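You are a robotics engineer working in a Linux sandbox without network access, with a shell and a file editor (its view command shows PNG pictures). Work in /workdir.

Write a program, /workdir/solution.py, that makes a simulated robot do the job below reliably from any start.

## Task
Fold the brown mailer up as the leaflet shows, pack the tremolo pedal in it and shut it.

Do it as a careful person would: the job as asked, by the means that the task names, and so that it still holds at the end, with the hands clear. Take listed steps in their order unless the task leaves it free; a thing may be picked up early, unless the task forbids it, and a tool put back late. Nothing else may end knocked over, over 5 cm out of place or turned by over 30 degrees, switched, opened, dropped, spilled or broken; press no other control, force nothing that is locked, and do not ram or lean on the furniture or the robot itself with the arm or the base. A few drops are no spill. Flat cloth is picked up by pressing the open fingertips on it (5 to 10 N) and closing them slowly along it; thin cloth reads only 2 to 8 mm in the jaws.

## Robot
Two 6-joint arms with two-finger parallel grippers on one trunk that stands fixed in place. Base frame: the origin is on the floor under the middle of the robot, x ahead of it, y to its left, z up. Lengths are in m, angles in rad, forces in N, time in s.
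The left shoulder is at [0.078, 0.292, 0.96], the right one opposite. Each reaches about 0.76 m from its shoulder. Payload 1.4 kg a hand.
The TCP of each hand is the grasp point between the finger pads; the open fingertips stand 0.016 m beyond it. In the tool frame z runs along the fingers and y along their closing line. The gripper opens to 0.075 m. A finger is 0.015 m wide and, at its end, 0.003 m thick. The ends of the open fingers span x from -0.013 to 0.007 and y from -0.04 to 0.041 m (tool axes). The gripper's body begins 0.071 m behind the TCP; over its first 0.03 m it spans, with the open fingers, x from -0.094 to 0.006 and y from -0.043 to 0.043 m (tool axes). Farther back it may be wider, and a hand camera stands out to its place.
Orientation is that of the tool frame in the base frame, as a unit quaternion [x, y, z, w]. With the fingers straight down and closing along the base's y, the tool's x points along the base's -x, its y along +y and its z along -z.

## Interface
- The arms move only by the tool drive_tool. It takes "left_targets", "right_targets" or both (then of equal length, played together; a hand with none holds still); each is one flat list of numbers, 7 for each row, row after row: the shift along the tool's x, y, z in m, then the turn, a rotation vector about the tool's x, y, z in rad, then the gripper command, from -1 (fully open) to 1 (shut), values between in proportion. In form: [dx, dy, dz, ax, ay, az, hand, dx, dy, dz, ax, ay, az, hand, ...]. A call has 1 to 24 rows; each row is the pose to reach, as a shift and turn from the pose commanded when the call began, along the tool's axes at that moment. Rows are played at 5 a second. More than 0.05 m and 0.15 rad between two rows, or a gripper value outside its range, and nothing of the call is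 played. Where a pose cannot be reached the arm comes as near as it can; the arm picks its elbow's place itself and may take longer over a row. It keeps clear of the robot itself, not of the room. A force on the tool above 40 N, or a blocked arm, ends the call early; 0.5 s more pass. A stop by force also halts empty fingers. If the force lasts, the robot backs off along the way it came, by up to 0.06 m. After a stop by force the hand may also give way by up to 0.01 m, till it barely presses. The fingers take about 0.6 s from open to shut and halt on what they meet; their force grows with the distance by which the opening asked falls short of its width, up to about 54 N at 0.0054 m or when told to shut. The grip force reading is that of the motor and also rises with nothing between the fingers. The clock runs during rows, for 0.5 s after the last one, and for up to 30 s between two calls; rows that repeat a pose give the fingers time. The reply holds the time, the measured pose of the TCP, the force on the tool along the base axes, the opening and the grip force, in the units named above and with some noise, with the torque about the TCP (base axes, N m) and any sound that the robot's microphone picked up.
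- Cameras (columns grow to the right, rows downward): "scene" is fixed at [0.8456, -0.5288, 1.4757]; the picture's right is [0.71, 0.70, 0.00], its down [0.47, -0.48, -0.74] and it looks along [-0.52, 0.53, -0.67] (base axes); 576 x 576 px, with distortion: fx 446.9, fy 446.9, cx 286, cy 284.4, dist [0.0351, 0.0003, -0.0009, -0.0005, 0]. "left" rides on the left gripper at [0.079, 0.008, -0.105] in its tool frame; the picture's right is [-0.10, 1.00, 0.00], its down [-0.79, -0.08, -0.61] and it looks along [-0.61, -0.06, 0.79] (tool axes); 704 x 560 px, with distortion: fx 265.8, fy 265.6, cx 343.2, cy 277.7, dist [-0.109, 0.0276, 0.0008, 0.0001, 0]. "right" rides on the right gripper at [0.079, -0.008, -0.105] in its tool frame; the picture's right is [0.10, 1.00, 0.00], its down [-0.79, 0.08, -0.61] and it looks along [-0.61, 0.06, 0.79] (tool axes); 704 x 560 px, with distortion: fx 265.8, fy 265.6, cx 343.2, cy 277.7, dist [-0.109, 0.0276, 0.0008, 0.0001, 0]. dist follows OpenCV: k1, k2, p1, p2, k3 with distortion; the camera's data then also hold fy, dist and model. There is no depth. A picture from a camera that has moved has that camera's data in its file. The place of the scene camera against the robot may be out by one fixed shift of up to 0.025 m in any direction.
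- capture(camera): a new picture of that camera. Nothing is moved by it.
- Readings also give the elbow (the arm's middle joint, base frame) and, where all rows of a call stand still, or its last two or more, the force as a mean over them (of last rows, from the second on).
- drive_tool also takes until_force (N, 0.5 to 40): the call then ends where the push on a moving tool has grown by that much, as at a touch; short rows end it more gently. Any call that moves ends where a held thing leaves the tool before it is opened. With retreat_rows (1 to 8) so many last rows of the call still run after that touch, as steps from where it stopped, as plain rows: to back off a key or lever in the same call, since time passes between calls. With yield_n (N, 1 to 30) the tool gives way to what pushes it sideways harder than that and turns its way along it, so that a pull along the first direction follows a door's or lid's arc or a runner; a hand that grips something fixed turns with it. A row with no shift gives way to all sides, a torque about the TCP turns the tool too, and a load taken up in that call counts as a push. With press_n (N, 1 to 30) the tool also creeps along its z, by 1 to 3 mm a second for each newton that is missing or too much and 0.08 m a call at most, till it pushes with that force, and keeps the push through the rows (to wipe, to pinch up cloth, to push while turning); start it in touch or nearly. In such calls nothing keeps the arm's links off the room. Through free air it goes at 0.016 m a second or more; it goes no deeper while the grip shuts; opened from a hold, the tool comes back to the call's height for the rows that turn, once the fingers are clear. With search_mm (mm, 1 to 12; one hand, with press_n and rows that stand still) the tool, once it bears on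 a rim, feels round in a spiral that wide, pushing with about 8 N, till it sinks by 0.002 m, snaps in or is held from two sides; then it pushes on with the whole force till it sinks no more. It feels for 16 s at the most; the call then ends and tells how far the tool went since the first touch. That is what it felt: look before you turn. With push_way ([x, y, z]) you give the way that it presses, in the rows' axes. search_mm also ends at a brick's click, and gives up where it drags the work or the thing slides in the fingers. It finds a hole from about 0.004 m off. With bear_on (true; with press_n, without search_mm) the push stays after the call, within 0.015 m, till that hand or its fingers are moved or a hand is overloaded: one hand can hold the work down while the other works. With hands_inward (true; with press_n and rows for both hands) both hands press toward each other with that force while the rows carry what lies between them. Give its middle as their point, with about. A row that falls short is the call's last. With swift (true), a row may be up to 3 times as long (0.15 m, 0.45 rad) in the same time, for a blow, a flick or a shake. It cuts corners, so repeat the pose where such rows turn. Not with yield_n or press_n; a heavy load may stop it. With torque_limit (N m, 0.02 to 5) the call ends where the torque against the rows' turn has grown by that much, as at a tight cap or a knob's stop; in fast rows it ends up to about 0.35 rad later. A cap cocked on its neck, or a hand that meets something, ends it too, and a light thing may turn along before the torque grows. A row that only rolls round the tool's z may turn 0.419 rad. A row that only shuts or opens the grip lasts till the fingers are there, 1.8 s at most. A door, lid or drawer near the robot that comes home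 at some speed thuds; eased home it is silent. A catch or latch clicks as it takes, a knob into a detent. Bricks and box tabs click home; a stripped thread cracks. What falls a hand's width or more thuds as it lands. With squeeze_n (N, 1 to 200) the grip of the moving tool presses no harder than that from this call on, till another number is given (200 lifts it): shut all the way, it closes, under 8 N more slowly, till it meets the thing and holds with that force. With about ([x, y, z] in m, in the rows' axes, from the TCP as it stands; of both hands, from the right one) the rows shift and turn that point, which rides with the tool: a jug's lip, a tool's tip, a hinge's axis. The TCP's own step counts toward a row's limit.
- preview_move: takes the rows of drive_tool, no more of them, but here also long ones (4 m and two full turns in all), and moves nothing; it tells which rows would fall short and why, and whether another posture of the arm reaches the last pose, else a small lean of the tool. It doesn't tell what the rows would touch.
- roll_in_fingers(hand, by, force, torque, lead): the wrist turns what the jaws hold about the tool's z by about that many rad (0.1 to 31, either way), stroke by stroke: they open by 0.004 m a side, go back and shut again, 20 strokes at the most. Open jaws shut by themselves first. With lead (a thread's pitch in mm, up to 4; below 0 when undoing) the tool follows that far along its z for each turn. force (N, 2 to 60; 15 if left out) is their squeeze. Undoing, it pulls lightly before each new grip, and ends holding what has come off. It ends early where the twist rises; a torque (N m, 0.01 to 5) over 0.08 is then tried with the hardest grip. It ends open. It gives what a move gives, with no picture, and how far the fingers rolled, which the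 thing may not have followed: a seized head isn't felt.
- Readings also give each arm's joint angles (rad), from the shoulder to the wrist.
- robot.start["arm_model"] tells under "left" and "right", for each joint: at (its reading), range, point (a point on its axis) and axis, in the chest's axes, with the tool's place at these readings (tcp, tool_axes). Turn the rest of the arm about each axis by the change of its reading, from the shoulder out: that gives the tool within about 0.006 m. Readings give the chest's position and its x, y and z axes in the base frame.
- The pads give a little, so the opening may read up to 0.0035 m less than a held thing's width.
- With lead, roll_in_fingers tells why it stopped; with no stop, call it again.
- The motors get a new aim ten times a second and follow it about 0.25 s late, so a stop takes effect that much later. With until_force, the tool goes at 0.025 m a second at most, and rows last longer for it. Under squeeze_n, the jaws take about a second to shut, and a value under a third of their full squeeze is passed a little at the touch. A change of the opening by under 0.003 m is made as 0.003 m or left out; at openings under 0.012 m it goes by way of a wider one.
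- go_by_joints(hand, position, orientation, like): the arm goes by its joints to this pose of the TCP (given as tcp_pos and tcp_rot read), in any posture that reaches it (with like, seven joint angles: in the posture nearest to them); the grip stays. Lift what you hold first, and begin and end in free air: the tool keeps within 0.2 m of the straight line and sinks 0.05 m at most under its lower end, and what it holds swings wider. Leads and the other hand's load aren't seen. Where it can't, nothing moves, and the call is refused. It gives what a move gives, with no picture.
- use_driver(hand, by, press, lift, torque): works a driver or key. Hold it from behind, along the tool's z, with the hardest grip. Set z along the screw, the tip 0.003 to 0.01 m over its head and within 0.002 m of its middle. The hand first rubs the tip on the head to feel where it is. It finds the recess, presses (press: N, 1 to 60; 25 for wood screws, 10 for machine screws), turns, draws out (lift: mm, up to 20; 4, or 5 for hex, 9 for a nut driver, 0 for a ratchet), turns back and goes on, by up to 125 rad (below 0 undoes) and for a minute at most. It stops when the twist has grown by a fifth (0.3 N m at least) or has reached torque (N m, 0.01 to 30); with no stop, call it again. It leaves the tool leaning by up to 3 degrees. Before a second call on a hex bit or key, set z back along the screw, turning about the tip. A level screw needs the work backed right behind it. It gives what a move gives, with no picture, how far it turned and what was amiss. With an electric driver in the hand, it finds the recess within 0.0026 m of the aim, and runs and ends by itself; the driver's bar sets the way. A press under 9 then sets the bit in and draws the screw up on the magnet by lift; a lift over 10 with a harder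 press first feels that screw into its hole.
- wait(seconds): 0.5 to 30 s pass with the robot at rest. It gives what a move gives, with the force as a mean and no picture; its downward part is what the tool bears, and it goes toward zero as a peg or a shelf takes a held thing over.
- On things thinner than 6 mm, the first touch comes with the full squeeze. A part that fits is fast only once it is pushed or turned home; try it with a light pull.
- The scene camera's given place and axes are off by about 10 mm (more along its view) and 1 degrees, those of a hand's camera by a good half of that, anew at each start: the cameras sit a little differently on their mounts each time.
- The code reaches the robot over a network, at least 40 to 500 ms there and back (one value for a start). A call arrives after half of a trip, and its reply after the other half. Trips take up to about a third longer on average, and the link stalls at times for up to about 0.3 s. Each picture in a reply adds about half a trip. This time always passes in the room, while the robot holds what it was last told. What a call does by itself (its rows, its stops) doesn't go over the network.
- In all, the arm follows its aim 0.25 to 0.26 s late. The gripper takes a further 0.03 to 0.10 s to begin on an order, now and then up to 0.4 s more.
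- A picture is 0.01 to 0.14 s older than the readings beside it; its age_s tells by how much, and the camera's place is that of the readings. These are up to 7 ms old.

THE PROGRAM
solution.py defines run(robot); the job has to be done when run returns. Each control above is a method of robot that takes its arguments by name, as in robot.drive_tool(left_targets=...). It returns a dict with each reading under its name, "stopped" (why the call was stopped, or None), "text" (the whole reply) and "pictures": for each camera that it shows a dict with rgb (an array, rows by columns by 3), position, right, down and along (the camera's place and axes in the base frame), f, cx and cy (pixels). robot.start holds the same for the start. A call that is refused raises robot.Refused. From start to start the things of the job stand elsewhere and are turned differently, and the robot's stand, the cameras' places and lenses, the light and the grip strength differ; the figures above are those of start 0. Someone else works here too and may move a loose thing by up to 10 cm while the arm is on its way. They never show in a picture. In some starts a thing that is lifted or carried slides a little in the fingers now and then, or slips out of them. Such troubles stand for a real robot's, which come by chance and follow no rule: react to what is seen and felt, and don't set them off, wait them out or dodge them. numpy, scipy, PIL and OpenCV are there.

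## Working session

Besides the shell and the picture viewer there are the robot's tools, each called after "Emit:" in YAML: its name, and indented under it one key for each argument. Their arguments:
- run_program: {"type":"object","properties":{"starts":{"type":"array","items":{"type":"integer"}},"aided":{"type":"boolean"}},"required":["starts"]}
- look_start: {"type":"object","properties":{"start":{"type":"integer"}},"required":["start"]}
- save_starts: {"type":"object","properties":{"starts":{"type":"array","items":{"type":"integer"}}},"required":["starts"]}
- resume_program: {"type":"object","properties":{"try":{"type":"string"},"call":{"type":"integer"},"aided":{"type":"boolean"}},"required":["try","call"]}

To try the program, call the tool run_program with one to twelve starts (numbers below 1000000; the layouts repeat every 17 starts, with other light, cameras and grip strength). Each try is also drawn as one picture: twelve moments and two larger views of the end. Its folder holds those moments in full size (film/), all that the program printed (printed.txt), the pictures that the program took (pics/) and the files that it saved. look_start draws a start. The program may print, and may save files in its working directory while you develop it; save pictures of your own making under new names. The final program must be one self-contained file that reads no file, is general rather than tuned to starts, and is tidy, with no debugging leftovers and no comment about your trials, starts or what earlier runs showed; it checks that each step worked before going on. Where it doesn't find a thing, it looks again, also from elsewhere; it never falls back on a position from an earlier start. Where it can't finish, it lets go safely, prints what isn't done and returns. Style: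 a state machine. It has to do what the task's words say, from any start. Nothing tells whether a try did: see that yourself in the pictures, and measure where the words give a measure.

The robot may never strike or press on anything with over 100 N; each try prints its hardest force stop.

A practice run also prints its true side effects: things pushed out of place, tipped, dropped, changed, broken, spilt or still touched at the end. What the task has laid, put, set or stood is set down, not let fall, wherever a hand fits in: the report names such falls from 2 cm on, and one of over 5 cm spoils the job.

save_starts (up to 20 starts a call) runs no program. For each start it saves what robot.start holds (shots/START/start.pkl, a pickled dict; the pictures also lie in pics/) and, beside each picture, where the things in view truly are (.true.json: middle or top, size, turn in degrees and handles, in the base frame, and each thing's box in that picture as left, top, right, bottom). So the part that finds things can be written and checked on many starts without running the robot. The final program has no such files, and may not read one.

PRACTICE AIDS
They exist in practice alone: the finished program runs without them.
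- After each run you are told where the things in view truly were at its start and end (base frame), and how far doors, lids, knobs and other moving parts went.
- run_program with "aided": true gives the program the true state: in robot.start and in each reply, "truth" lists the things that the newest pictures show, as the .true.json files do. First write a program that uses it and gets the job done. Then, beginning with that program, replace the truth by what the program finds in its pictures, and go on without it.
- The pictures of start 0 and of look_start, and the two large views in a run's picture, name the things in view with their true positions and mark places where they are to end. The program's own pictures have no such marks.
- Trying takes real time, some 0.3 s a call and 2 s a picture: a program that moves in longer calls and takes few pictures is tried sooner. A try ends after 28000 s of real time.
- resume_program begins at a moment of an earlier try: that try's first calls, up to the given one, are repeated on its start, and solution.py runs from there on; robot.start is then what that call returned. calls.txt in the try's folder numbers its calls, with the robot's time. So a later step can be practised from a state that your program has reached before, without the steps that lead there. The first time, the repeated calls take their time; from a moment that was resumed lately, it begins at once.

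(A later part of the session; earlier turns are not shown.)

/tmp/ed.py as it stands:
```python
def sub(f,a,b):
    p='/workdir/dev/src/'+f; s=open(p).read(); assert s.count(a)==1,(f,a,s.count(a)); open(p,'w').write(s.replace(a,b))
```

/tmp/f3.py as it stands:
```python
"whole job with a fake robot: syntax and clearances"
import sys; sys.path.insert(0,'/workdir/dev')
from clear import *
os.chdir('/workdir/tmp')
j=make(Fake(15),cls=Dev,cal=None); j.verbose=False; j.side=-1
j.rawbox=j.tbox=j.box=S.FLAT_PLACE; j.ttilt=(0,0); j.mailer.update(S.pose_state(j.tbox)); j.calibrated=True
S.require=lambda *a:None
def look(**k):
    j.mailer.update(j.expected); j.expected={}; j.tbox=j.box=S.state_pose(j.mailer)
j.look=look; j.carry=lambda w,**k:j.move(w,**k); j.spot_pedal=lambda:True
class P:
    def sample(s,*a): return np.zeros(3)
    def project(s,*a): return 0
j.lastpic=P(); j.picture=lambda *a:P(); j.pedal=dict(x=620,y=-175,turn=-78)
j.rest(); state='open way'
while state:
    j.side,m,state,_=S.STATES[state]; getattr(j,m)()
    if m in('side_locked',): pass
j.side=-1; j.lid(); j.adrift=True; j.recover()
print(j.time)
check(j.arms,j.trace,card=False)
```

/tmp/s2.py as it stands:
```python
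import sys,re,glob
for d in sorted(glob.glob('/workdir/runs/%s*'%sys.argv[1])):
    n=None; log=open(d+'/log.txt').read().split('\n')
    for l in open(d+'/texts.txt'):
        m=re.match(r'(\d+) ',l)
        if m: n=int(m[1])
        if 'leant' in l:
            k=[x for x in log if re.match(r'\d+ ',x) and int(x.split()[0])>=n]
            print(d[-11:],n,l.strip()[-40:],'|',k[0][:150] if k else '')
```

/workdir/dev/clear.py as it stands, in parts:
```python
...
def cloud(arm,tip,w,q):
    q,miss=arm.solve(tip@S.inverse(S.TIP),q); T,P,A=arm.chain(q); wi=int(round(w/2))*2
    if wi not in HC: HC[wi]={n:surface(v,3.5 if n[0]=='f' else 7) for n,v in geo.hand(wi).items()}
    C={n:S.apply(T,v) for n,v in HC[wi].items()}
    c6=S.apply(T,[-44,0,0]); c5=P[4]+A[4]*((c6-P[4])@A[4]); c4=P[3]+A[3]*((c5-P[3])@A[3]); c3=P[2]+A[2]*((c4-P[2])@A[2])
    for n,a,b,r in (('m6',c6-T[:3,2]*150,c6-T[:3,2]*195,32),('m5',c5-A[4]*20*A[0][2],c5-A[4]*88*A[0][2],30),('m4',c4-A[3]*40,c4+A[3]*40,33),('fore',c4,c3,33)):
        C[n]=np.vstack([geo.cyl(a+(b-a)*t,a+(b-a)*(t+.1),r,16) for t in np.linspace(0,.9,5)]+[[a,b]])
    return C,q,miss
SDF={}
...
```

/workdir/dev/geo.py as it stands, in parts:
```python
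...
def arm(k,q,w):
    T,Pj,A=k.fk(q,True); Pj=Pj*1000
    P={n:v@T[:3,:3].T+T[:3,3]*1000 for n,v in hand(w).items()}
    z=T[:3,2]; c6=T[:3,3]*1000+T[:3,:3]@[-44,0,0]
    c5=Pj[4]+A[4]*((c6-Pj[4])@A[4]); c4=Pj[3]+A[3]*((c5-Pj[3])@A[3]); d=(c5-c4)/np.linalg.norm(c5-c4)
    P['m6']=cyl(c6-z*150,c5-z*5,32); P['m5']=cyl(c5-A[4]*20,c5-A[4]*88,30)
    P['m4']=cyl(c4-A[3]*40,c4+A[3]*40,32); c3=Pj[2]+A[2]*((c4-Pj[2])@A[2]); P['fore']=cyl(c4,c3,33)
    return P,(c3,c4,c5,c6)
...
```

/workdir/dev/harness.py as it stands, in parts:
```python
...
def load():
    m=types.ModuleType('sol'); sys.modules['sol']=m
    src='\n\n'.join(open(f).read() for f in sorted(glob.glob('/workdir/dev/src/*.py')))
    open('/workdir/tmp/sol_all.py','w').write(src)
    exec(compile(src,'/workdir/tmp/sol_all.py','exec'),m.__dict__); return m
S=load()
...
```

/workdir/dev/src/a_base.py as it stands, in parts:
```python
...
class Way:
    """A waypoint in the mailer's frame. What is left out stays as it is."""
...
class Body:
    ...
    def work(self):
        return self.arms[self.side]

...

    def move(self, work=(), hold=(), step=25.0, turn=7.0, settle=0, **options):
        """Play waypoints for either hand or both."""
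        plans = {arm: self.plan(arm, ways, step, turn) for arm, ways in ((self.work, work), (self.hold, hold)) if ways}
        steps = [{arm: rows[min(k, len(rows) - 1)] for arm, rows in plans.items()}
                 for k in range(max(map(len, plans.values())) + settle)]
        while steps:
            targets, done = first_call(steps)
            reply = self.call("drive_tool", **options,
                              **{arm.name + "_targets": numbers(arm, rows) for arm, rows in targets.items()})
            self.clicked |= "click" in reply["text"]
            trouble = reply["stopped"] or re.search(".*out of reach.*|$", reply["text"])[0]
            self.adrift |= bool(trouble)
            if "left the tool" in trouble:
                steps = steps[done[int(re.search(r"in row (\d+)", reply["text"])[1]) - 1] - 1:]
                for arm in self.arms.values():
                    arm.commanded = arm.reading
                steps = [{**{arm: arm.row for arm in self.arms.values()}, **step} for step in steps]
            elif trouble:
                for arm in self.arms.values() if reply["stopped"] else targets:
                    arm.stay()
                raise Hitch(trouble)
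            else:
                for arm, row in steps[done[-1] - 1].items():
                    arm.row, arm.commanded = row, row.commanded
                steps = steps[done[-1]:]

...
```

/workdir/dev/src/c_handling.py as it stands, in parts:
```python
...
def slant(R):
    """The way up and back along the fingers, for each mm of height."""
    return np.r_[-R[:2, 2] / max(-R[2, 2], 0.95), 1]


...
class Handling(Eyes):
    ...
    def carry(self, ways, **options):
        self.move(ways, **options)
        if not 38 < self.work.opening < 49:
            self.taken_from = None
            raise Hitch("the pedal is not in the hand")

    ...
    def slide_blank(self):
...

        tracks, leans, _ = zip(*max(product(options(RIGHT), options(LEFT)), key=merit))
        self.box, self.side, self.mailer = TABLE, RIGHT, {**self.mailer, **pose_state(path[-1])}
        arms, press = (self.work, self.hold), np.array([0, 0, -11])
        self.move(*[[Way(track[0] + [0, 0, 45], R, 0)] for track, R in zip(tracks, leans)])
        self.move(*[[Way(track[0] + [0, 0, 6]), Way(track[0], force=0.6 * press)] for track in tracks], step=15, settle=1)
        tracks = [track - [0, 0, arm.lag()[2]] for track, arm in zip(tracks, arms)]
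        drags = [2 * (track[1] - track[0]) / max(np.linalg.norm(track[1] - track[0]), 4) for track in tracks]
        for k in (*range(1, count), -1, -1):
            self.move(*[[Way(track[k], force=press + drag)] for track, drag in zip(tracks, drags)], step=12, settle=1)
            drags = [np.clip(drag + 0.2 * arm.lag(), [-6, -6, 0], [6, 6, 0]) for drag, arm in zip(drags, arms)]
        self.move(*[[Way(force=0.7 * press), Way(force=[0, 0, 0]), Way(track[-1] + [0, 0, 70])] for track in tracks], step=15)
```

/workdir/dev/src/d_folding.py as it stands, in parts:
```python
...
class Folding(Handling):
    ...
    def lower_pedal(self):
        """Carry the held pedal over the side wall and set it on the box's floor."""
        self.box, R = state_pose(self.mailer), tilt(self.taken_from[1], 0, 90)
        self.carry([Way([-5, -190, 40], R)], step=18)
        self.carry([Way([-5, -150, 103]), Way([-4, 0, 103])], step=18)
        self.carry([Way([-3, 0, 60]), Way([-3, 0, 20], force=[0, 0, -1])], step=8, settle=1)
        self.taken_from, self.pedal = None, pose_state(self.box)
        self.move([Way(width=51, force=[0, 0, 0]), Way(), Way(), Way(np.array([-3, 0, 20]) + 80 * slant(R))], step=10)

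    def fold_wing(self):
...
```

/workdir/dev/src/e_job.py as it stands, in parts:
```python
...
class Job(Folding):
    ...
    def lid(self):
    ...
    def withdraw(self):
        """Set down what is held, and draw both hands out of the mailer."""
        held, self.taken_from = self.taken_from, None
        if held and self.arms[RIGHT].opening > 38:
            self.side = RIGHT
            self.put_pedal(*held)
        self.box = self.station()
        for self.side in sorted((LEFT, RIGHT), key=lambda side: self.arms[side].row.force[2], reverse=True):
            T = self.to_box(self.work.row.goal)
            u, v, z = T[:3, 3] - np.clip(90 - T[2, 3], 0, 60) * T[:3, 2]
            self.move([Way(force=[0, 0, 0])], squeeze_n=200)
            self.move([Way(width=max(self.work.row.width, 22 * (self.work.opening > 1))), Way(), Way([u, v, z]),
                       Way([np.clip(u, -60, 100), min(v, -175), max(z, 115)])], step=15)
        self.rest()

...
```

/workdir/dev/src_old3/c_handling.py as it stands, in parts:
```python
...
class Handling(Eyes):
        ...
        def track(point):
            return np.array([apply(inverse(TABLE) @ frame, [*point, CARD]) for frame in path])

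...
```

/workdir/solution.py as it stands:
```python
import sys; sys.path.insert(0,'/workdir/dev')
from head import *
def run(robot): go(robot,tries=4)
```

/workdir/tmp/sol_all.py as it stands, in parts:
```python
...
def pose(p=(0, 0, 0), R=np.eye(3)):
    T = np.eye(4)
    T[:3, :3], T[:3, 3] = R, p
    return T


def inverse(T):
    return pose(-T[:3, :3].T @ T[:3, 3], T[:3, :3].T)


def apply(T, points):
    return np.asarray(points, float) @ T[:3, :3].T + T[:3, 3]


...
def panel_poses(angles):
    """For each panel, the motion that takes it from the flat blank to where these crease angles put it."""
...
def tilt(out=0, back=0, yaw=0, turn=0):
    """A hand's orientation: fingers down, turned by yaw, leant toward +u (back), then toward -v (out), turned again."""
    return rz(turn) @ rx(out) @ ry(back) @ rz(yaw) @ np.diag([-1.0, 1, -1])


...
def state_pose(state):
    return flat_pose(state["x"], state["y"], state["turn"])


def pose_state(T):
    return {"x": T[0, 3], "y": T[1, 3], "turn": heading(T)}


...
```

```bash
cd /workdir; cat > /tmp/p5.py <<'E'
import sys; sys.path.insert(0,'/workdir/dev')
from clear import *
run=sys.argv[1]; call=int(sys.argv[2])
arms,trace=pickle.load(open('/workdir/runs/%s/trace.pkl'%run,'rb')); arm=arms[-1]
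t=[t for t in trace if t['call']==call][0]; box=t['box']; PP=S.panel_poses(t['a1'])
def near(tip,w,lim=25):
    C,q,miss=cloud(arm,tip,w,t['now']['right'][0]); out=[]
    for p,V0 in C.items():
        for k,T in PP.items():
            V=S.apply(S.inverse(box@T),V0); ij=np.clip(np.round(V[:,:2]+400).astype(int),0,899)
            d=np.hypot(SDF[k][ij[:,0],ij[:,1]],np.maximum(np.abs(V[:,2]-1.35)-1.35,0)); j=d.argmin()
            if d[j]<lim and not(p[0]=='f' and k=='base'): out.append((round(d[j]),p,SH.get(k,k),np.round(S.apply(S.inverse(box),V0[j])).astype(int).tolist()))
    m=np.degrees(np.minimum(q-arm.limits[:,0],arm.limits[:,1]-q))
    return 'j%d %.0f '%(m.argmin()+1,m.min()),sorted(out)[:5]
print(near(t['now']['right'][2],44))
for a in eval(sys.argv[3]):
    print(a,*near(box@S.pose([-3,0,20],S.tilt(*a)),44))
E
python3 /tmp/p5.py 097_start71 325 "[(32,0,90),(40,0,90),(22,0,90),(12,0,90),(32,0,90,-6),(46,0,90)]"; cat dev/geo.py | head -40
```

```text
('j5 62 ', [(0, 'f-11', 'L', [46, -47, 77]), (0, 'm5', 'T', [53, -33, 194]), (0, 'plate', 'L', [48, -40, 82]), (4, 'plate', 'T', [47, 12, 150]), (7, 'f-11', 'B', [40, -35, 62])])
(32, 0, 90) j5 63  [(0, 'm5', 'T', [54, -43, 196]), (3, 'plate', 'L', [44, -42, 78]), (4, 'f-11', 'L', [42, -49, 73]), (4, 'f11', 'F', [-42, -39, 60]), (6, 'plate', 'T', [44, 16, 149])]
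(40, 0, 90) j5 56  [(0, 'm5', 'T', [52, -62, 185]), (1, 'f11', 'F', [-45, -49, 59]), (2, 'plate', 'L', [44, -49, 71]), (4, 'f-11', 'L', [42, -56, 65]), (5, 'plate', 'rw', [44, -69, 94])]
(22, 0, 90) j4 53  [(0, 'm5', 'T', [55, 25, 195]), (3, 'plate', 'L', [44, -31, 84]), (5, 'f-11', 'L', [42, -40, 81]), (6, 'f11', 'F', [-40, -28, 61]), (6, 'plate', 'T', [44, 50, 149])]
(12, 0, 90) j4 40  [(0, 'm5', 'T', [53, 34, 192]), (3, 'plate', 'L', [44, -20, 88]), (4, 'plate', 'lw', [44, 73, 108]), (5, 'f-11', 'L', [42, -28, 87]), (6, 'f-11', 'lw', [42, 74, 108])]
(32, 0, 90, -6) j5 65  [(0, 'm5', 'T', [55, -25, 199]), (1, 'f11', 'F', [-45, -33, 58]), (1, 'plate', 'L', [48, 38, 131]), (3, 'f-11', 'L', [46, 35, 128]), (3, 'plate', 'T', [47, 26, 149])]
(46, 0, 90) j5 50  [(0, 'f11', 'F', [-48, -61, 59]), (0, 'm5', 'T', [54, -56, 185]), (2, 'plate', 'L', [44, -55, 66]), (3, 'plate', 'rw', [44, -73, 84]), (4, 'f-11', 'B', [42, -61, 59])]
"offline collision model (mm)"
from util import *
from lib0 import Kin,inv,pose,joints,read_pose
from scipy.spatial import ConvexHull
def th(z): return np.interp(-z,[-16,0,10,30,55],[2.5,5,7,14,23])
def cyl(a,b,r,n=10):
    a,b=np.array(a,float),np.array(b,float); d=(b-a)/np.linalg.norm(b-a); e=np.cross(d,[.3,.5,.8]); e/=np.linalg.norm(e); f=np.cross(d,e)
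    t=np.arange(n)*2*np.pi/n; c=r*(np.cos(t)[:,None]*e+np.sin(t)[:,None]*f); return np.vstack([a+c,b+c])
def hand(w):
    "convex pieces in the tool frame"
    P={}
    for s in (1,-1):
        for k,poly in enumerate(([(6.5,16),(-5,16),(-20,0),(-40,-20),(10,-20)],[(-40,-20),(10,-20),(15,-55),(-90,-55),(-90,-46),(-60,-36)])):
            P['f%d%d'%(s,k)]=np.array([(x,s*(w/2+t*th(z)),z) for x,z in poly for t in (0,1)])
    y=max(43,w/2+25); P['plate']=np.array([(x,b*y,z) for x in (-94,6) for b in (1,-1) for z in (-55,-85)])
    P['cyl']=cyl((-44,0,-85),(-44,0,-150),30); P['stalk']=cyl((-15,0,-135),(80,0,-118),9); P['cam']=cyl((79,0,-105),(95,0,-126),20)
    return P
def arm(k,q,w):
    T,Pj,A=k.fk(q,True); Pj=Pj*1000
    P={n:v@T[:3,:3].T+T[:3,3]*1000 for n,v in hand(w).items()}
    z=T[:3,2]; c6=T[:3,3]*1000+T[:3,:3]@[-44,0,0]
    c5=Pj[4]+A[4]*((c6-Pj[4])@A[4]); c4=Pj[3]+A[3]*((c5-Pj[3])@A[3]); d=(c5-c4)/np.linalg.norm(c5-c4)
    P['m6']=cyl(c6-z*150,c5-z*5,32); P['m5']=cyl(c5-A[4]*20,c5-A[4]*88,30)
    P['m4']=cyl(c4-A[3]*40,c4+A[3]*40,32); c3=Pj[2]+A[2]*((c4-Pj[2])@A[2]); P['fore']=cyl(c4,c3,33)
    return P,(c3,c4,c5,c6)
if __name__=='__main__':
    ims=[]
    for i,h in ((15,'right'),(1,'left'),(2,'right')):
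        s,_=load_start(i); k=Kin(s['arm_model'][h]); q=joints(s,h); P,C=arm(k,q,75); p=s['pictures']['scene']
        T,Pj,A=k.fk(q,True)
        if i==15: print(np.round((Pj-T[:3,3])@T[:3,:3]*1000),np.round(A@T[:3,:3],2),k.rng,np.round((np.array(C)-T[:3,3]*1000)@T[:3,:3]))
        im=cv2.resize((255*(p['rgb']/255.)**0.6).astype(np.uint8),None,fx=1.2,fy=1.2)
        for n,v in P.items():
            x=proj(p,cam_T(p),v/1000)*1.2; cv2.polylines(im,[cv2.convexHull(x.astype(np.int32))],True,(255,0,0))
        ims.append(im)
    Image.fromarray(np.hstack(ims)).save('../tmp/a.png')
```

```bash
cd /workdir; for r in 04 05 06 07 08 09; do python3 /tmp/s2.py $r 2>/dev/null | grep -E "ft forearm" | cut -c1-200; done; grep -l "left forearm" runs/*/texts.txt; python3 /tmp/p5.py 097_start71 325 "[(32,-3,90),(32,-4,90),(32,-5,90),(32,-6,90),(40,-5,90),(22,-5,90),(12,-5,90)]"
```

```text
080_start31 112 ft forearm leant on something, up to 5 N | 112 raise_back: L[123,-62,42] F[1,-3,-2] w0 box[3,-3,-4,0,0] lw34 B31 L3
082_start37 117 ft forearm leant on something, up to 4 N | 117 raise_back: L[7,-53,57] F[4,-1,6] w0 box[3,-5,-5,0,0] rw-3 L-3 B135 lw22
082_start44 147 ft forearm leant on something, up to 7 N | 147 raise_back: L[126,-61,44] F[1,-4,-1] w0 box[5,-5,-5,0,0] L4 lw38 B30
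082_start48 131 ft forearm leant on something, up to 6 N | 131 raise_back: L[123,-61,42] F[0,-3,-1] w0 box[3,-4,-5,0,0] B32 lw33 L3
082_start50 130 ft forearm leant on something, up to 9 N | 130 raise_back: L[123,-62,42] F[1,-3,-1] w0 box[5,-4,-5,0,0] B31 L4 lw33
runs/080_start25/texts.txt
runs/080_start31/texts.txt
runs/082_start37/texts.txt
runs/082_start44/texts.txt
runs/082_start48/texts.txt
runs/082_start50/texts.txt
runs/083_start41/texts.txt
('j5 62 ', [(0, 'f-11', 'L', [46, -47, 77]), (0, 'm5', 'T', [53, -33, 194]), (0, 'plate', 'L', [48, -40, 82]), (4, 'plate', 'T', [47, 12, 150]), (7, 'f-11', 'B', [40, -35, 62])])
(32, -3, 90) j5 65  [(0, 'f11', 'F', [-45, -38, 59]), (1, 'm5', 'T', [56, -21, 201]), (7, 'plate', 'L', [40, -43, 80]), (8, 'f-11', 'L', [38, -51, 75]), (8, 'f10', 'F', [-37, -26, 44])]
(32, -4, 90) j5 66  [(0, 'f11', 'F', [-46, -35, 59]), (1, 'm5', 'T', [53, -20, 202]), (7, 'f10', 'F', [-38, -25, 44]), (8, 'plate', 'L', [39, -44, 80]), (10, 'f-11', 'L', [37, -51, 75])]
(32, -5, 90) j5 67  [(0, 'f11', 'F', [-46, -31, 58]), (4, 'm5', 'T', [50, -20, 203]), (7, 'f10', 'F', [-39, -25, 43]), (9, 'plate', 'L', [38, -44, 81]), (11, 'f-11', 'L', [36, -51, 76])]
(32, -6, 90) j5 67  [(0, 'f11', 'F', [-47, -29, 59]), (6, 'f10', 'F', [-39, -25, 43]), (7, 'm5', 'T', [52, -15, 208]), (11, 'plate', 'L', [36, -44, 81]), (12, 'f-11', 'L', [34, -52, 76])]
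(40, -5, 90) j5 60  [(0, 'f11', 'F', [-46, -30, 59]), (2, 'm5', 'T', [52, -50, 201]), (7, 'f10', 'F', [-39, -28, 40]), (9, 'plate', 'L', [38, -52, 74]), (10, 'plate', 'F', [-51, -47, 68])]
(22, -5, 90) j4 60  [(1, 'f11', 'F', [-44, -25, 59]), (3, 'm5', 'T', [52, 23, 204]), (7, 'f10', 'F', [-39, -21, 47]), (10, 'plate', 'L', [38, -33, 88]), (11, 'f-11', 'L', [36, -41, 84])]
(12, -5, 90) j4 47  [(0, 'm5', 'T', [54, 52, 200]), (3, 'f11', 'F', [-43, -19, 59]), (7, 'f10', 'F', [-39, -16, 50]), (10, 'plate', 'L', [38, -20, 92]), (11, 'plate', 'lw', [38, 72, 112])]
```

```bash
cd /workdir; cat >> /tmp/p5.py <<'E'
print()
for al in (32,22,40):
  for b,tn in ((-5,0),(-6,0),(-7,0),(-5,3),(-6,3),(-7,4)):
    for u in (0,3):
        r=near(box@S.pose([u,0,21],S.tilt(al,b,90,tn)),44,9)
        if al==32 or (b,tn,u)==(-6,0,3): print(al,b,tn,u,r[0],[(x[0],x[1],x[2]) for x in r[1]])
E
python3 /tmp/p5.py 097_start71 325 "[]"
```

```text
('j5 62 ', [(0, 'f-11', 'L', [46, -47, 77]), (0, 'm5', 'T', [53, -33, 194]), (0, 'plate', 'L', [48, -40, 82]), (4, 'plate', 'T', [47, 12, 150]), (7, 'f-11', 'B', [40, -35, 62])])

32 -5 0 0 j5 66  [(1, 'f11', 'F'), (3, 'm5', 'T'), (6, 'plate', 'L'), (8, 'f-11', 'L')]
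32 -5 0 3 j5 66  [(2, 'm5', 'T'), (3, 'plate', 'L'), (4, 'f11', 'F'), (5, 'f-11', 'L'), (8, 'plate', 'T')]
32 -6 0 0 j5 67  [(1, 'f11', 'F'), (5, 'm5', 'T'), (8, 'plate', 'L')]
32 -6 0 3 j5 67  [(2, 'f11', 'F'), (4, 'm5', 'T'), (5, 'plate', 'L'), (6, 'f-11', 'L')]
32 -7 0 0 j5 68  [(0, 'f11', 'F'), (9, 'f10', 'F'), (9, 'm5', 'T'), (9, 'plate', 'L')]
32 -7 0 3 j5 68  [(1, 'f11', 'F'), (6, 'm5', 'T'), (6, 'plate', 'L'), (8, 'f-11', 'L')]
32 -5 3 0 j5 65  [(2, 'm5', 'T'), (3, 'f11', 'F'), (4, 'plate', 'L'), (5, 'f-11', 'L')]
32 -5 3 3 j5 65  [(0, 'm5', 'T'), (1, 'plate', 'L'), (2, 'f-11', 'L'), (5, 'f11', 'F'), (8, 'f-11', 'B')]
32 -6 3 0 j5 66  [(2, 'f11', 'F'), (3, 'm5', 'T'), (5, 'plate', 'L'), (7, 'f-11', 'L')]
32 -6 3 3 j5 66  [(2, 'm5', 'T'), (2, 'plate', 'L'), (4, 'f-11', 'L'), (4, 'f11', 'F'), (9, 'f-11', 'B')]
32 -7 4 0 j5 66  [(1, 'f11', 'F'), (4, 'm5', 'T'), (6, 'plate', 'L'), (7, 'f-11', 'L')]
32 -7 4 3 j5 66  [(3, 'm5', 'T'), (3, 'plate', 'L'), (4, 'f-11', 'L'), (4, 'f11', 'F')]
22 -6 0 3 j4 61  [(4, 'm5', 'T'), (5, 'f11', 'F'), (5, 'plate', 'L'), (7, 'f-11', 'L')]
40 -6 0 3 j5 60  [(0, 'f11', 'F'), (3, 'm5', 'T'), (4, 'plate', 'L'), (6, 'f-11', 'L'), (9, 'f-11', 'B')]
```

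```bash
cd /workdir; for f in runs/0[7-9]*/log.txt; do grep -B2 -A1 "left the tool" $f | grep -A1 -B2 "left the tool" | awk -v f=$(basename $(dirname $f)) '/left the tool/{row=$5; getline n; if (n ~ /carry|put_pedal|lower_ped/) print f, "| prev:", substr(prev,1,48), "| row", row, "| next:", substr(n,1,44)} {prev=$0}'; done; grep -h "in box True" runs/0[7-9]*/log.txt | awk '{print $4,$6,$7,$8,$9,$10}' | sort | head -4
```

```text
080_start28 | prev: 269 carry: g53 R[-1,1,35] F[0,0,-3] w44  | row 9 | next: 271 carry: R[-3,-191,39] F[1,0,0] w0 
080_start29 | prev: 22 carry: g51 R[0,-2,34] F[0,0,-2] w44  | row 5 | next: 24 carry: g50 R[-1,3,39] F[0,3,3] w16 
097_start67 | prev: 312 carry: g59 R[0,0,34] F[0,2,-3] w43  | row 9 | next: 314 carry: R[-4,-190,41] F[1,0,0] w0 
097_start70 | prev: 22 take_pedal: g58 R[-1,1,18] F[-1,0,2] w44  | row 2 | next: 24 carry: R[0,2,38] F[0,-1,0] w0 
0.12 [190.0, -198.0, 16.0] (-78, 0)
0.33 [-2.0, 0.0, 19.0] (178, 0)
0.34 [-1.0, -1.0, 19.0] (176, 0)
0.34 [-2.0, -1.0, 19.0] (176, 0)
```

```bash
cd /workdir; cat > /tmp/e1.py <<'E'
import sys; sys.path.insert(0,'/tmp')
from ed import sub
sub('c_handling.py','''        for k in (*range(1, count), -1, -1):
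            self.move(*[[Way(track[k], force=press + drag)] for track, drag in zip(tracks, drags)], step=12, settle=1)
''','''        for k in (0, 0, *range(1, count), -1, -1):
            self.move(*[[Way(track[k], force=press + drag * bool(k))] for track, drag in zip(tracks, drags)],
                      step=12, settle=1)
            tracks = [track - [0, 0, 2 * (arm.felt[2] < 6.5)] for track, arm in zip(tracks, arms)]
''')
sub('d_folding.py','''        """Carry the held pedal over the side wall and set it on the box's floor."""
        self.box, R = state_pose(self.mailer), tilt(self.taken_from[1], 0, 90)
        self.carry([Way([-5, -190, 40], R)], step=18)
        self.carry([Way([-5, -150, 103]), Way([-4, 0, 103])], step=18)
        self.carry([Way([-3, 0, 60]), Way([-3, 0, 20], force=[0, 0, -1])], step=8, settle=1)
        self.taken_from, self.pedal = None, pose_state(self.box)
        self.move([Way(width=51, force=[0, 0, 0]), Way(), Way(), Way(np.array([-3, 0, 20]) + 80 * slant(R))], step=10)
''','''        """Carry the held pedal over the side wall and set it on the box's floor, with the wrist leant clear of the lid."""
        self.box, R, floor = state_pose(self.mailer), tilt(self.taken_from[1], -6, 90), np.array([2, 0, 22])
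        self.carry([Way([-6, -190, 42], R)], step=18)
        self.carry([Way([-6, -150, 105]), Way([-6, 0, 105])], step=18)
        self.carry([Way([-2, 0, 60]), Way(floor, force=[0, 0, -1])], step=8, settle=1)
        self.taken_from, self.pedal = None, pose_state(self.box)
        self.move([Way(width=51, force=[0, 0, 0]), Way(), Way(), Way(floor + 80 * slant(R))], step=10)
''')
sub('a_base.py','''    def move(self, work=(), hold=(), step=25.0, turn=7.0, settle=0, **options):
        """Play waypoints for either hand or both."""
''','''    def move(self, work=(), hold=(), step=25.0, turn=7.0, settle=0, carrying=False, **options):
        """Play waypoints for either hand or both. Unless they are carrying, they go on when a thing leaves the fingers."""
''')
sub('a_base.py','''            if "left the tool" in trouble:''','''            if "left the tool" in trouble and not carrying:''')
sub('c_handling.py','''        self.move(ways, **options)
        if not 38''','''        self.move(ways, carrying=True, **options)
        if not 38''')
sub('e_job.py','''            self.move([Way(width=max(self.work.row.width, 22 * (self.work.opening > 1))), Way(), Way([u, v, z]),
                       Way([np.clip(u, -60, 100), min(v, -175), max(z, 115)])], step=15)
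''','''            width = max(self.work.row.width, (self.work.opening + 19) * (1 < self.work.opening < 36))
            self.move([Way(width=width), Way(), Way([u, v, z]), Way([np.clip(u, -60, 100), min(v, -175), max(z, 115)])],
                      step=15)
''')
E
python3 /tmp/e1.py; sed -n '/def slide_blank/,$p' dev/src/c_handling.py | tail -14; python3 /tmp/f3.py 2>&1 | tail -14
```

```text
        tracks, leans, _ = zip(*max(product(options(RIGHT), options(LEFT)), key=merit))
        self.box, self.side, self.mailer = TABLE, RIGHT, {**self.mailer, **pose_state(path[-1])}
        arms, press = (self.work, self.hold), np.array([0, 0, -11])
        self.move(*[[Way(track[0] + [0, 0, 45], R, 0)] for track, R in zip(tracks, leans)])
        self.move(*[[Way(track[0] + [0, 0, 6]), Way(track[0], force=0.6 * press)] for track in tracks], step=15, settle=1)
        tracks = [track - [0, 0, arm.lag()[2]] for track, arm in zip(tracks, arms)]
        drags = [2 * (track[1] - track[0]) / max(np.linalg.norm(track[1] - track[0]), 4) for track in tracks]
        for k in (0, 0, *range(1, count), -1, -1):
            self.move(*[[Way(track[k], force=press + drag * bool(k))] for track, drag in zip(tracks, drags)],
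                      step=12, settle=1)
            tracks = [track - [0, 0, 2 * (arm.felt[2] < 6.5)] for track, arm in zip(tracks, arms)]
            drags = [np.clip(drag + 0.2 * arm.lag(), [-6, -6, 0], [6, 6, 0]) for drag, arm in zip(drags, arms)]
        self.move(*[[Way(force=0.7 * press), Way(force=[0, 0, 0]), Way(track[-1] + [0, 0, 70])] for track in tracks], step=15)
668.6000000000003
9 lift_wing l.f11 leaflet -2; l.plate leaflet -4
15 start_back l.plate leaflet -11; l.m5 leaflet -12
16 start_back l.m5 leaflet -9; l.plate leaflet -11
17 raise_back l.plate leaflet -7
20 raise_back l.plate leaflet -7; l.m5 leaflet -16
121 fold_ear l.plate leaflet -2; l.m5 leaflet -8
122 fold_ear l.plate leaflet -0; l.m5 leaflet -5
210 fold_tuck L.plate R.f11 11
216 close_lid cmd L.plate R.f11 8
```

Emit:
run_program:
  starts: [80,84,85,86,87,88,90,91,93,95,100,112]
  aided: true

```text
start 80: the program ran to its end; ended at 869 s after 414 calls; force stops 0; side effects: none; picture: runs/098_start80/film.png
truly, at the start (base frame, m): brown mailer middle [0.301, 0.073, 0.741], turned -9.0 degrees; tremolo pedal middle [0.565, -0.128, 0.756], turned 162.0 degrees; brown mailer inside top [0.301, 0.077, 0.743], turned -9.0 degrees; brown mailer lid middle [0.325, 0.221, 0.741], turned to -0.0 degrees (shut 90.0, open 0.0); brown mailer back wall middle [0.313, 0.148, 0.741], turned to -0.0 degrees (shut 90.0, open 0.0); brown mailer right lid wing middle [0.416, 0.206, 0.741], turned to 0.0 degrees (shut 90.0, open 0.0); brown mailer tuck flap middle [0.336, 0.29, 0.741], turned to -0.0 degrees (shut 90.0, open 0.0); brown mailer right back ear middle [0.411, 0.13, 0.741], turned to 0.0 degrees (shut 90.0, open 0.0); brown mailer left lid wing middle [0.233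, 0.235, 0.741], turned to 0.0 degrees (shut 90.0, open 0.0); brown mailer left back ear middle [0.214, 0.162, 0.741], turned to 0.0 degrees (shut 90.0, open 0.0); tremolo footswitch middle [0.537, -0.121, 0.778], slid to -0.0 (shut 0.0, open 0.003); brown mailer right front ear middle [0.387, -0.016, 0.741], turned to -0.0 degrees (shut 90.0, open 0.0); brown mailer right outer wall middle [0.412, 0.055, 0.741], turned to -0.0 degrees (shut 90.0, open 0.0); brown mailer front wall middle [0.289, -0.001, 0.741], turned to 0.0 degrees (shut 90.0, open 0.0); brown mailer right wall top middle [0.444, 0.05, 0.741], turned to -0.0 degrees (shut 90.0, open 0.0); brown mailer left outer wall middle [0.19, 0.091, 0.741], turned to -0.0 degrees (shut 90.0, open 0.0)
truly, at the end (base frame, m): brown mailer middle [0.446, 0.025, 0.741], turned -92.0 degrees; brown mailer left wall top middle [0.448, 0.105, 0.8], turned to 80.2 degrees (shut 90.0, open 0.0); brown mailer right wall top middle [0.443, -0.055, 0.8], turned to 81.7 degrees (shut 90.0, open 0.0); brown mailer left outer wall middle [0.448, 0.109, 0.771], turned to 89.6 degrees (shut 90.0, open 0.0); brown mailer right outer wall middle [0.443, -0.058, 0.771], turned to 89.6 degrees (shut 90.0, open 0.0); brown mailer left inner wall middle [0.448, 0.102, 0.772], turned to 99.0 degrees (shut 90.0, open 0.0); brown mailer right inner wall middle [0.443, -0.051, 0.772], turned to 97.5 degrees (shut 90.0, open 0.0); brown mailer right lid wing middle [0.445, -0.047, 0.777], turned to 90.4 degrees (shut 90.0, open 0.0); brown mailer lid middle [0.446, 0.025, 0.798], turned to 91.1 degrees (shut 90.0, open 0.0); brown mailer back wall middle [0.491, 0.024, 0.771], turned to 91.3 degrees (shut 90.0, open 0.0); brown mailer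 tuck flap middle [0.402, 0.027, 0.77], turned to 88.5 degrees (shut 90.0, open 0.0); brown mailer front wall middle [0.399, 0.027, 0.77], turned to 89.1 degrees (shut 90.0, open 0.0); mailer leaflet middle [0.582, 0.396, 0.873], turned -25.0 degrees; green mini plug middle [0.726, -0.098, 0.754], turned -45.0 degrees; green mini plug middle [0.751, -0.123, 0.754], turned -45.0 degrees; yellow mini plug middle [0.775, -0.147, 0.754], turned -45.0 degrees
truly, parts that move: brown mailer lid turns from 90 (shut) to 0 (open) degrees: -0 at the start, -6.9 to 91.5 on the way, 91.1 at the end; brown mailer back wall turns from 90 (shut) to 0 (open) degrees: -0 at the start, -0 to 149.6 on the way, 91.3 at the end; brown mailer right lid wing turns from 90 (shut) to 0 (open) degrees: 0 at the start, -5.9 to 137.9 on the way, 90.4 at the end; brown mailer tuck flap turns from 90 (shut) to 0 (open) degrees: -0 at the start, -0 to 130.9 on the way, 88.5 at the end; brown mailer right back ear turns from 90 (shut) to 0 (open) degrees: 0 at the start, -39.3 to 165.6 on the way, 89.4 at the end; brown mailer left lid wing turns from 90 (shut) to 0 (open) degrees: 0 at the start, -8.3 to 138.6 on the way, 90.4 at the end; brown mailer left back ear turns from 90 (shut) to 0 (open) degrees: 0 at the start, -39.3 to 165.9 on the way, 89.4 at the end; tremolo footswitch slides from 0 (shut) to 3 (open) mm: -0 at the start, -0 to -0 on the way, -0 at the end

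start 84: the program ran to its end; ended at 907 s after 432 calls; force stops 0; side effects: none; picture: runs/098_start84/film.png
truly, at the start (base frame, m): brown mailer middle [0.276, 0.076, 0.741], turned -28.0 degrees; tremolo pedal middle [0.587, -0.072, 0.756], turned -152.0 degrees; brown mailer inside top [0.278, 0.08, 0.743], turned -28.0 degrees; brown mailer back wall middle [0.312, 0.143, 0.741], turned to -0.0 degrees (shut 90.0, open 0.0); brown mailer left back ear middle [0.223, 0.189, 0.741], turned to 0.0 degrees (shut 90.0, open 0.0); brown mailer lid middle [0.347, 0.208, 0.741], turned to -0.0 degrees (shut 90.0, open 0.0); brown mailer left lid wing middle [0.265, 0.252, 0.741], turned to 0.0 degrees (shut 90.0, open 0.0); brown mailer left outer wall middle [0.177, 0.129, 0.741], turned to -0.0 degrees (shut 90.0, open 0.0); brown mailer tuck flap middle [0.38, 0.27, 0.741], turned to -0.0 degrees (shut 90.0, open 0.0); brown mailer left wall top middle [0.148, 0.145, 0.741], turned to -0.0 degrees (shut 90.0, open 0.0); brown mailer right back ear middle [0.399, 0.095, 0.741], turned to 0.0 degrees (shut 90.0, open 0.0); brown mailer right lid wing middle [0.428, 0.164, 0.741], turned to 0.0 degrees (shut 90.0, open 0.0); brown mailer left inner wall middle [0.121, 0.16, 0.741], turned to -0.0 degrees (shut 90.0, open 0.0); brown mailer front wall middle [0.241, 0.01, 0.741], turned to 0.0 degrees (shut 90.0, open 0.0); brown mailer left front ear middle [0.153, 0.058, 0.741], turned to -0.0 degrees (shut 90.0, open 0.0); brown mailer right outer wall middle [0.376, 0.023, 0.741], turned to -0.0 degrees (shut 90.0, open 0.0)
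truly, at the end (base frame, m): brown mailer middle [0.439, 0.023, 0.741], turned -96.0 degrees; brown mailer left wall top middle [0.447, 0.103, 0.8], turned to 81.0 degrees (shut 90.0, open 0.0); brown mailer right wall top middle [0.431, -0.057, 0.8], turned to 81.0 degrees (shut 90.0, open 0.0); brown mailer left outer wall middle [0.448, 0.106, 0.771], turned to 89.6 degrees (shut 90.0, open 0.0); brown mailer left inner wall middle [0.447, 0.099, 0.772], turned to 98.2 degrees (shut 90.0, open 0.0); brown mailer right outer wall middle [0.431, -0.06, 0.771], turned to 89.6 degrees (shut 90.0, open 0.0); brown mailer right inner wall middle [0.431, -0.053, 0.772], turned to 98.2 degrees (shut 90.0, open 0.0); brown mailer right lid wing middle [0.434, -0.049, 0.776], turned to 90.2 degrees (shut 90.0, open 0.0); brown mailer lid middle [0.439, 0.023, 0.797], turned to 91.5 degrees (shut 90.0, open 0.0); brown mailer back wall middle [0.485, 0.018, 0.771], turned to 91.3 degrees (shut 90.0, open 0.0); brown mailer tuck flap middle [0.395, 0.027, 0.77], turned to 88.1 degrees (shut 90.0, open 0.0); brown mailer front wall middle [0.392, 0.028, 0.77], turned to 89.1 degrees (shut 90.0, open 0.0); mailer leaflet middle [0.618, 0.367, 0.873], turned -36.0 degrees; green mini plug middle [0.726, -0.097, 0.754], turned -45.0 degrees; green mini plug middle [0.751, -0.123, 0.754], turned -45.0 degrees; yellow mini plug middle [0.775, -0.147, 0.754], turned -45.0 degrees
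truly, parts that move: brown mailer back wall turns from 90 (shut) to 0 (open) degrees: -0 at the start, -0 to 147.9 on the way, 91.3 at the end; brown mailer left back ear turns from 90 (shut) to 0 (open) degrees: 0 at the start, -32.2 to 167.6 on the way, 89.4 at the end; brown mailer lid turns from 90 (shut) to 0 (open) degrees: -0 at the start, -7.2 to 91.5 on the way, 91.5 at the end; brown mailer left lid wing turns from 90 (shut) to 0 (open) degrees: 0 at the start, -7.8 to 137.3 on the way, 90.4 at the end; brown mailer left outer wall turns from 90 (shut) to 0 (open) degrees: -0 at the start, -0.1 to 90.5 on the way, 89.6 at the end; brown mailer tuck flap turns from 90 (shut) to 0 (open) degrees: -0 at the start, -1.4 to 128.3 on the way, 88.1 at the end; brown mailer left wall top turns from 90 (shut) to 0 (open) degrees: -0 at the start, -0.4 to 99 on the way, 81 at the end; brown mailer right back ear turns from 90 (shut) to 0 (open) degrees: 0 at the start, -32.2 to 163 on the way, 89.4 at the end

start 85: the program ran to its end; ended at 832 s after 366 calls; force stops 0; side effects: none; picture: runs/098_start85/film.png
truly, at the start (base frame, m): brown mailer middle [0.336, 0.085, 0.741], turned -75.0 degrees; tremolo pedal middle [0.665, -0.064, 0.756], turned 35.0 degrees; brown mailer inside top [0.34, 0.087, 0.743], turned -75.0 degrees; brown mailer left outer wall middle [0.307, 0.194, 0.741], turned to -0.0 degrees (shut 90.0, open 0.0); brown mailer left wall top middle [0.298, 0.225, 0.741], turned to -0.0 degrees (shut 90.0, open 0.0); brown mailer left back ear middle [0.381, 0.201, 0.741], turned to 0.0 degrees (shut 90.0, open 0.0); brown mailer left inner wall middle [0.29, 0.256, 0.741], turned to -0.0 degrees (shut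 90.0, open 0.0); brown mailer left front ear middle [0.239, 0.162, 0.741], turned to -0.0 degrees (shut 90.0, open 0.0); brown mailer left lid wing middle [0.456, 0.214, 0.741], turned to 0.0 degrees (shut 90.0, open 0.0); brown mailer back wall middle [0.409, 0.106, 0.741], turned to -0.0 degrees (shut 90.0, open 0.0); brown mailer front wall middle [0.264, 0.066, 0.741], turned to 0.0 degrees (shut 90.0, open 0.0); brown mailer lid middle [0.481, 0.125, 0.741], turned to -0.0 degrees (shut 90.0, open 0.0); brown mailer tuck flap middle [0.548, 0.144, 0.741], turned to -0.0 degrees (shut 90.0, open 0.0); brown mailer right back ear middle [0.434, 0.009, 0.741], turned to 0.0 degrees (shut 90.0, open 0.0); brown mailer right outer wall middle [0.366, -0.023, 0.741], turned to -0.0 degrees (shut 90.0, open 0.0); brown mailer right lid wing middle [0.505, 0.035, 0.741], turned to 0.0 degrees (shut 90.0, open 0.0)
truly, at the end (base frame, m): brown mailer left wall top middle [0.435, 0.09, 0.8], turned to 83.7 degrees (shut 90.0, open 0.0); brown mailer right wall top middle [0.417, -0.069, 0.8], turned to 81.4 degrees (shut 90.0, open 0.0); brown mailer left outer wall middle [0.435, 0.093, 0.771], turned to 89.5 degrees (shut 90.0, open 0.0); brown mailer left inner wall middle [0.434, 0.086, 0.772], turned to 95.5 degrees (shut 90.0, open 0.0); brown mailer right outer wall middle [0.417, -0.073, 0.771], turned to 89.6 degrees (shut 90.0, open 0.0); brown mailer left lid wing middle [0.435, 0.082, 0.777], turned to 90.5 degrees (shut 90.0, open 0.0); brown mailer right inner wall middle [0.418, -0.066, 0.772], turned to 97.8 degrees (shut 90.0, open 0.0); brown mailer right lid wing middle [0.42, -0.061, 0.777], turned to 90.1 degrees (shut 90.0, open 0.0); brown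 mailer lid middle [0.426, 0.01, 0.798], turned to 91.1 degrees (shut 90.0, open 0.0); brown mailer tuck flap middle [0.382, 0.015, 0.77], turned to 88.5 degrees (shut 90.0, open 0.0); brown mailer back wall middle [0.472, 0.005, 0.771], turned to 91.2 degrees (shut 90.0, open 0.0); brown mailer front wall middle [0.379, 0.016, 0.77], turned to 89.2 degrees (shut 90.0, open 0.0); mailer leaflet middle [0.632, 0.458, 0.873], turned -43.0 degrees; green mini plug middle [0.761, -0.062, 0.754], turned -45.0 degrees; green mini plug middle [0.786, -0.088, 0.754], turned -45.0 degrees; yellow mini plug middle [0.81, -0.112, 0.754], turned -45.0 degrees
truly, parts that move: brown mailer left outer wall turns from 90 (shut) to 0 (open) degrees: -0 at the start, -0.1 to 90.4 on the way, 89.5 at the end; brown mailer left wall top turns from 90 (shut) to 0 (open) degrees: -0 at the start, -0.4 to 98.8 on the way, 83.7 at the end; brown mailer left back ear turns from 90 (shut) to 0 (open) degrees: 0 at the start, -29.2 to 167.7 on the way, 89.4 at the end; brown mailer left inner wall turns from 90 (shut) to 0 (open) degrees: -0 at the start, -0 to 103.2 on the way, 95.5 at the end; brown mailer left front ear turns from 90 (shut) to 0 (open) degrees: -0 at the start, -28.3 to 162.5 on the way, 89.4 at the end; brown mailer left lid wing turns from 90 (shut) to 0 (open) degrees: 0 at the start, -7.2 to 138 on the way, 90.5 at the end; brown mailer back wall turns from 90 (shut) to 0 (open) degrees: -0 at the start, -0.1 to 147.3 on the way, 91.2 at the end; brown mailer front wall turns from 90 (shut) to 0 (open) degrees: 0 at the start, 0 to 147 on the way, 89.2 at the end

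start 86: the program ran to its end; ended at 979 s after 391 calls; force stops 0; side effects: none; picture: runs/098_start86/film.png
truly, at the start (base frame, m): brown mailer middle [0.377, 0.016, 0.741], turned -55.0 degrees; tremolo pedal middle [0.612, -0.065, 0.756], turned 121.0 degrees; brown mailer inside top [0.38, 0.018, 0.743], turned -55.0 degrees; brown mailer right front ear middle [0.374, -0.109, 0.741], turned to -0.0 degrees (shut 90.0, open 0.0); brown mailer right wall top middle [0.46, -0.103, 0.741], turned to -0.0 degrees (shut 90.0, open 0.0); brown mailer right outer wall middle [0.441, -0.077, 0.741], turned to -0.0 degrees (shut 90.0, open 0.0); brown mailer right inner wall middle [0.478, -0.129, 0.741], turned to -0.0 degrees (shut 90.0, open 0.0); brown mailer front wall middle [0.315, -0.027, 0.741], turned to 0.0 degrees (shut 90.0, open 0.0); brown mailer left wall top middle [0.294, 0.135, 0.741], turned to -0.0 degrees (shut 90.0, open 0.0); brown mailer left inner wall middle [0.276, 0.16, 0.741], turned to -0.0 degrees (shut 90.0, open 0.0); brown mailer left front ear middle [0.259, 0.055, 0.741], turned to -0.0 degrees (shut 90.0, open 0.0); brown mailer left outer wall middle [0.313, 0.108, 0.741], turned to -0.0 degrees (shut 90.0, open 0.0); brown mailer right back ear middle [0.495, -0.024, 0.741], turned to 0.0 degrees (shut 90.0, open 0.0); brown mailer left back ear middle [0.38, 0.14, 0.741], turned to 0.0 degrees (shut 90.0, open 0.0); brown mailer back wall middle [0.439, 0.059, 0.741], turned to -0.0 degrees (shut 90.0, open 0.0); tremolo footswitch middle [0.596, -0.042, 0.778], slid to -0.0 (shut 0.0, open 0.003)
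truly, at the end (base frame, m): brown mailer middle [0.431, 0.013, 0.741], turned -96.0 degrees; brown mailer right wall top middle [0.423, -0.067, 0.8], turned to 83.4 degrees (shut 90.0, open 0.0); brown mailer left wall top middle [0.438, 0.093, 0.8], turned to 82.5 degrees (shut 90.0, open 0.0); brown mailer right outer wall middle [0.423, -0.07, 0.771], turned to 89.5 degrees (shut 90.0, open 0.0); brown mailer right inner wall middle [0.423, -0.063, 0.772], turned to 95.8 degrees (shut 90.0, open 0.0); brown mailer right lid wing middle [0.425, -0.058, 0.777], turned to 90.4 degrees (shut 90.0, open 0.0); brown mailer left outer wall middle [0.439, 0.096, 0.771], turned to 89.6 degrees (shut 90.0, open 0.0); brown mailer left inner wall middle [0.438, 0.089, 0.772], turned to 96.8 degrees (shut 90.0, open 0.0); brown mailer lid middle [0.431, 0.013, 0.797], turned to 91.5 degrees (shut 90.0, open 0.0); brown mailer tuck flap middle [0.387, 0.018, 0.77], turned to 88.1 degrees (shut 90.0, open 0.0); brown mailer back wall middle [0.476, 0.009, 0.771], turned to 91.2 degrees (shut 90.0, open 0.0); brown mailer front wall middle [0.384, 0.018, 0.77], turned to 89.3 degrees (shut 90.0, open 0.0); mailer leaflet middle [0.736, 0.276, 0.873], turned -55.0 degrees; green mini plug middle [0.761, -0.133, 0.754], turned -45.0 degrees; green mini plug middle [0.786, -0.158, 0.754], turned -45.0 degrees; yellow mini plug middle [0.81, -0.182, 0.754], turned -45.0 degrees
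truly, parts that move: brown mailer right front ear turns from 90 (shut) to 0 (open) degrees: -0 at the start, -35.5 to 162.9 on the way, 89.4 at the end; brown mailer right wall top turns from 90 (shut) to 0 (open) degrees: -0 at the start, -0.6 to 99 on the way, 83.4 at the end; brown mailer right outer wall turns from 90 (shut) to 0 (open) degrees: -0 at the start, -0.1 to 90.6 on the way, 89.5 at the end; brown mailer right inner wall turns from 90 (shut) to 0 (open) degrees: -0 at the start, -0 to 110.9 on the way, 95.8 at the end; brown mailer front wall turns from 90 (shut) to 0 (open) degrees: 0 at the start, 0 to 148.6 on the way, 89.3 at the end; brown mailer left wall top turns from 90 (shut) to 0 (open) degrees: -0 at the start, -0.5 to 99 on the way, 82.5 at the end; brown mailer left inner wall turns from 90 (shut) to 0 (open) degrees: -0 at the start, -0 to 112.3 on the way, 96.8 at the end; brown mailer left front ear turns from 90 (shut) to 0 (open) degrees: -0 at the start, -35.5 to 163.2 on the way, 89.4 at the end

start 87: the program ran to its end; ended at 968 s after 448 calls; force stops 0; side effects: none; picture: runs/098_start87/film.png
truly, at the start (base frame, m): brown mailer middle [0.364, 0.123, 0.741], turned -122.0 degrees; tremolo pedal middle [0.457, -0.13, 0.756], turned 81.0 degrees; brown mailer inside top [0.367, 0.12, 0.743], turned -122.0 degrees; brown mailer front wall middle [0.3, 0.162, 0.741], turned to 0.0 degrees (shut 90.0, open 0.0); brown mailer right front ear middle [0.248, 0.077, 0.741], turned to -0.0 degrees (shut 90.0, open 0.0); brown mailer left front ear middle [0.354, 0.246, 0.741], turned to -0.0 degrees (shut 90.0, open 0.0); brown mailer right outer wall middle [0.304, 0.027, 0.741], turned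 to -0.0 degrees (shut 90.0, open 0.0); brown mailer left outer wall middle [0.423, 0.218, 0.741], turned to -0.0 degrees (shut 90.0, open 0.0); brown mailer right wall top middle [0.287, 0.0, 0.741], turned to -0.0 degrees (shut 90.0, open 0.0); brown mailer back wall middle [0.428, 0.083, 0.741], turned to -0.0 degrees (shut 90.0, open 0.0); brown mailer left wall top middle [0.44, 0.246, 0.741], turned to -0.0 degrees (shut 90.0, open 0.0); brown mailer right back ear middle [0.374, -0.001, 0.741], turned to 0.0 degrees (shut 90.0, open 0.0); brown mailer right inner wall middle [0.271, -0.027, 0.741], turned to -0.0 degrees (shut 90.0, open 0.0); brown mailer left back ear middle [0.48, 0.168, 0.741], turned to 0.0 degrees (shut 90.0, open 0.0); red mini plug middle [0.544, -0.422, 0.754], turned -90.0 degrees; brown mailer left inner wall middle [0.457, 0.272, 0.741], turned to -0.0 degrees (shut 90.0, open 0.0)
truly, at the end (base frame, m): brown mailer left wall top middle [0.42, 0.106, 0.8], turned to 80.8 degrees (shut 90.0, open 0.0); brown mailer right wall top middle [0.407, -0.053, 0.8], turned to 81.7 degrees (shut 90.0, open 0.0); brown mailer left outer wall middle [0.42, 0.11, 0.771], turned to 89.6 degrees (shut 90.0, open 0.0); brown mailer right outer wall middle [0.406, -0.057, 0.771], turned to 89.6 degrees (shut 90.0, open 0.0); brown mailer left inner wall middle [0.419, 0.103, 0.772], turned to 98.4 degrees (shut 90.0, open 0.0); brown mailer left lid wing middle [0.42, 0.098, 0.776], turned to 90.6 degrees (shut 90.0, open 0.0); brown mailer right inner wall middle [0.407, -0.05, 0.772], turned to 97.5 degrees (shut 90.0, open 0.0); brown mailer right lid wing middle [0.409, -0.045, 0.776], turned to 90.1 degrees (shut 90.0, open 0.0); brown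 mailer lid middle [0.413, 0.026, 0.797], turned to 91.5 degrees (shut 90.0, open 0.0); brown mailer back wall middle [0.459, 0.023, 0.771], turned to 91.3 degrees (shut 90.0, open 0.0); brown mailer tuck flap middle [0.369, 0.03, 0.77], turned to 88.1 degrees (shut 90.0, open 0.0); brown mailer front wall middle [0.366, 0.03, 0.77], turned to 89.1 degrees (shut 90.0, open 0.0); green mini plug middle [0.544, -0.282, 0.754], turned -90.0 degrees; green mini plug middle [0.544, -0.318, 0.754], turned -90.0 degrees; yellow mini plug middle [0.544, -0.352, 0.754], turned -90.0 degrees; yellow mini plug middle [0.544, -0.388, 0.754], turned -90.0 degrees
truly, parts that move: brown mailer front wall turns from 90 (shut) to 0 (open) degrees: 0 at the start, 0 to 145.9 on the way, 89.1 at the end; brown mailer right front ear turns from 90 (shut) to 0 (open) degrees: -0 at the start, -26.8 to 163 on the way, 89.4 at the end; brown mailer left front ear turns from 90 (shut) to 0 (open) degrees: -0 at the start, -26.8 to 162.8 on the way, 89.4 at the end; brown mailer right outer wall turns from 90 (shut) to 0 (open) degrees: -0 at the start, -0.1 to 90.4 on the way, 89.6 at the end; brown mailer left outer wall turns from 90 (shut) to 0 (open) degrees: -0 at the start, -0.1 to 90.5 on the way, 89.6 at the end; brown mailer right wall top turns from 90 (shut) to 0 (open) degrees: -0 at the start, -0.6 to 98.7 on the way, 81.7 at the end; brown mailer back wall turns from 90 (shut) to 0 (open) degrees: -0 at the start, -0 to 148.2 on the way, 91.3 at the end; brown mailer left wall top turns from 90 (shut) to 0 (open) degrees: -0 at the start, -0.8 to 98.6 on the way, 80.8 at the end

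start 88: the program ran to its end; ended at 915 s after 385 calls; force stops 0; side effects: none; picture: runs/098_start88/film.png
truly, at the start (base frame, m): brown mailer middle [0.25, 0.148, 0.741], turned -33.0 degrees; tremolo pedal middle [0.524, -0.053, 0.756], turned -23.0 degrees; brown mailer inside top [0.252, 0.151, 0.743], turned -33.0 degrees; brown mailer lid middle [0.33, 0.273, 0.741], turned to -0.0 degrees (shut 90.0, open 0.0); brown mailer tuck flap middle [0.368, 0.332, 0.741], turned to -0.0 degrees (shut 90.0, open 0.0); brown mailer back wall middle [0.29, 0.211, 0.741], turned to -0.0 degrees (shut 90.0, open 0.0); brown mailer right lid wing middle [0.408, 0.223, 0.741], turned to 0.0 degrees (shut 90.0, open 0.0); brown mailer left lid wing middle [0.252, 0.323, 0.741], turned to 0.0 degrees (shut 90.0, open 0.0); brown mailer right back ear middle [0.374, 0.156, 0.741], turned to 0.0 degrees (shut 90.0, open 0.0); brown mailer left back ear middle [0.205, 0.264, 0.741], turned to 0.0 degrees (shut 90.0, open 0.0); brown mailer right outer wall middle [0.344, 0.087, 0.741], turned to -0.0 degrees (shut 90.0, open 0.0); brown mailer left outer wall middle [0.155, 0.208, 0.741], turned to -0.0 degrees (shut 90.0, open 0.0); brown mailer right wall top middle [0.372, 0.069, 0.741], turned to -0.0 degrees (shut 90.0, open 0.0); brown mailer left wall top middle [0.128, 0.226, 0.741], turned to -0.0 degrees (shut 90.0, open 0.0); brown mailer right inner wall middle [0.398, 0.052, 0.741], turned to -0.0 degrees (shut 90.0, open 0.0); brown mailer front wall middle [0.209, 0.084, 0.741], turned to 0.0 degrees (shut 90.0, open 0.0)
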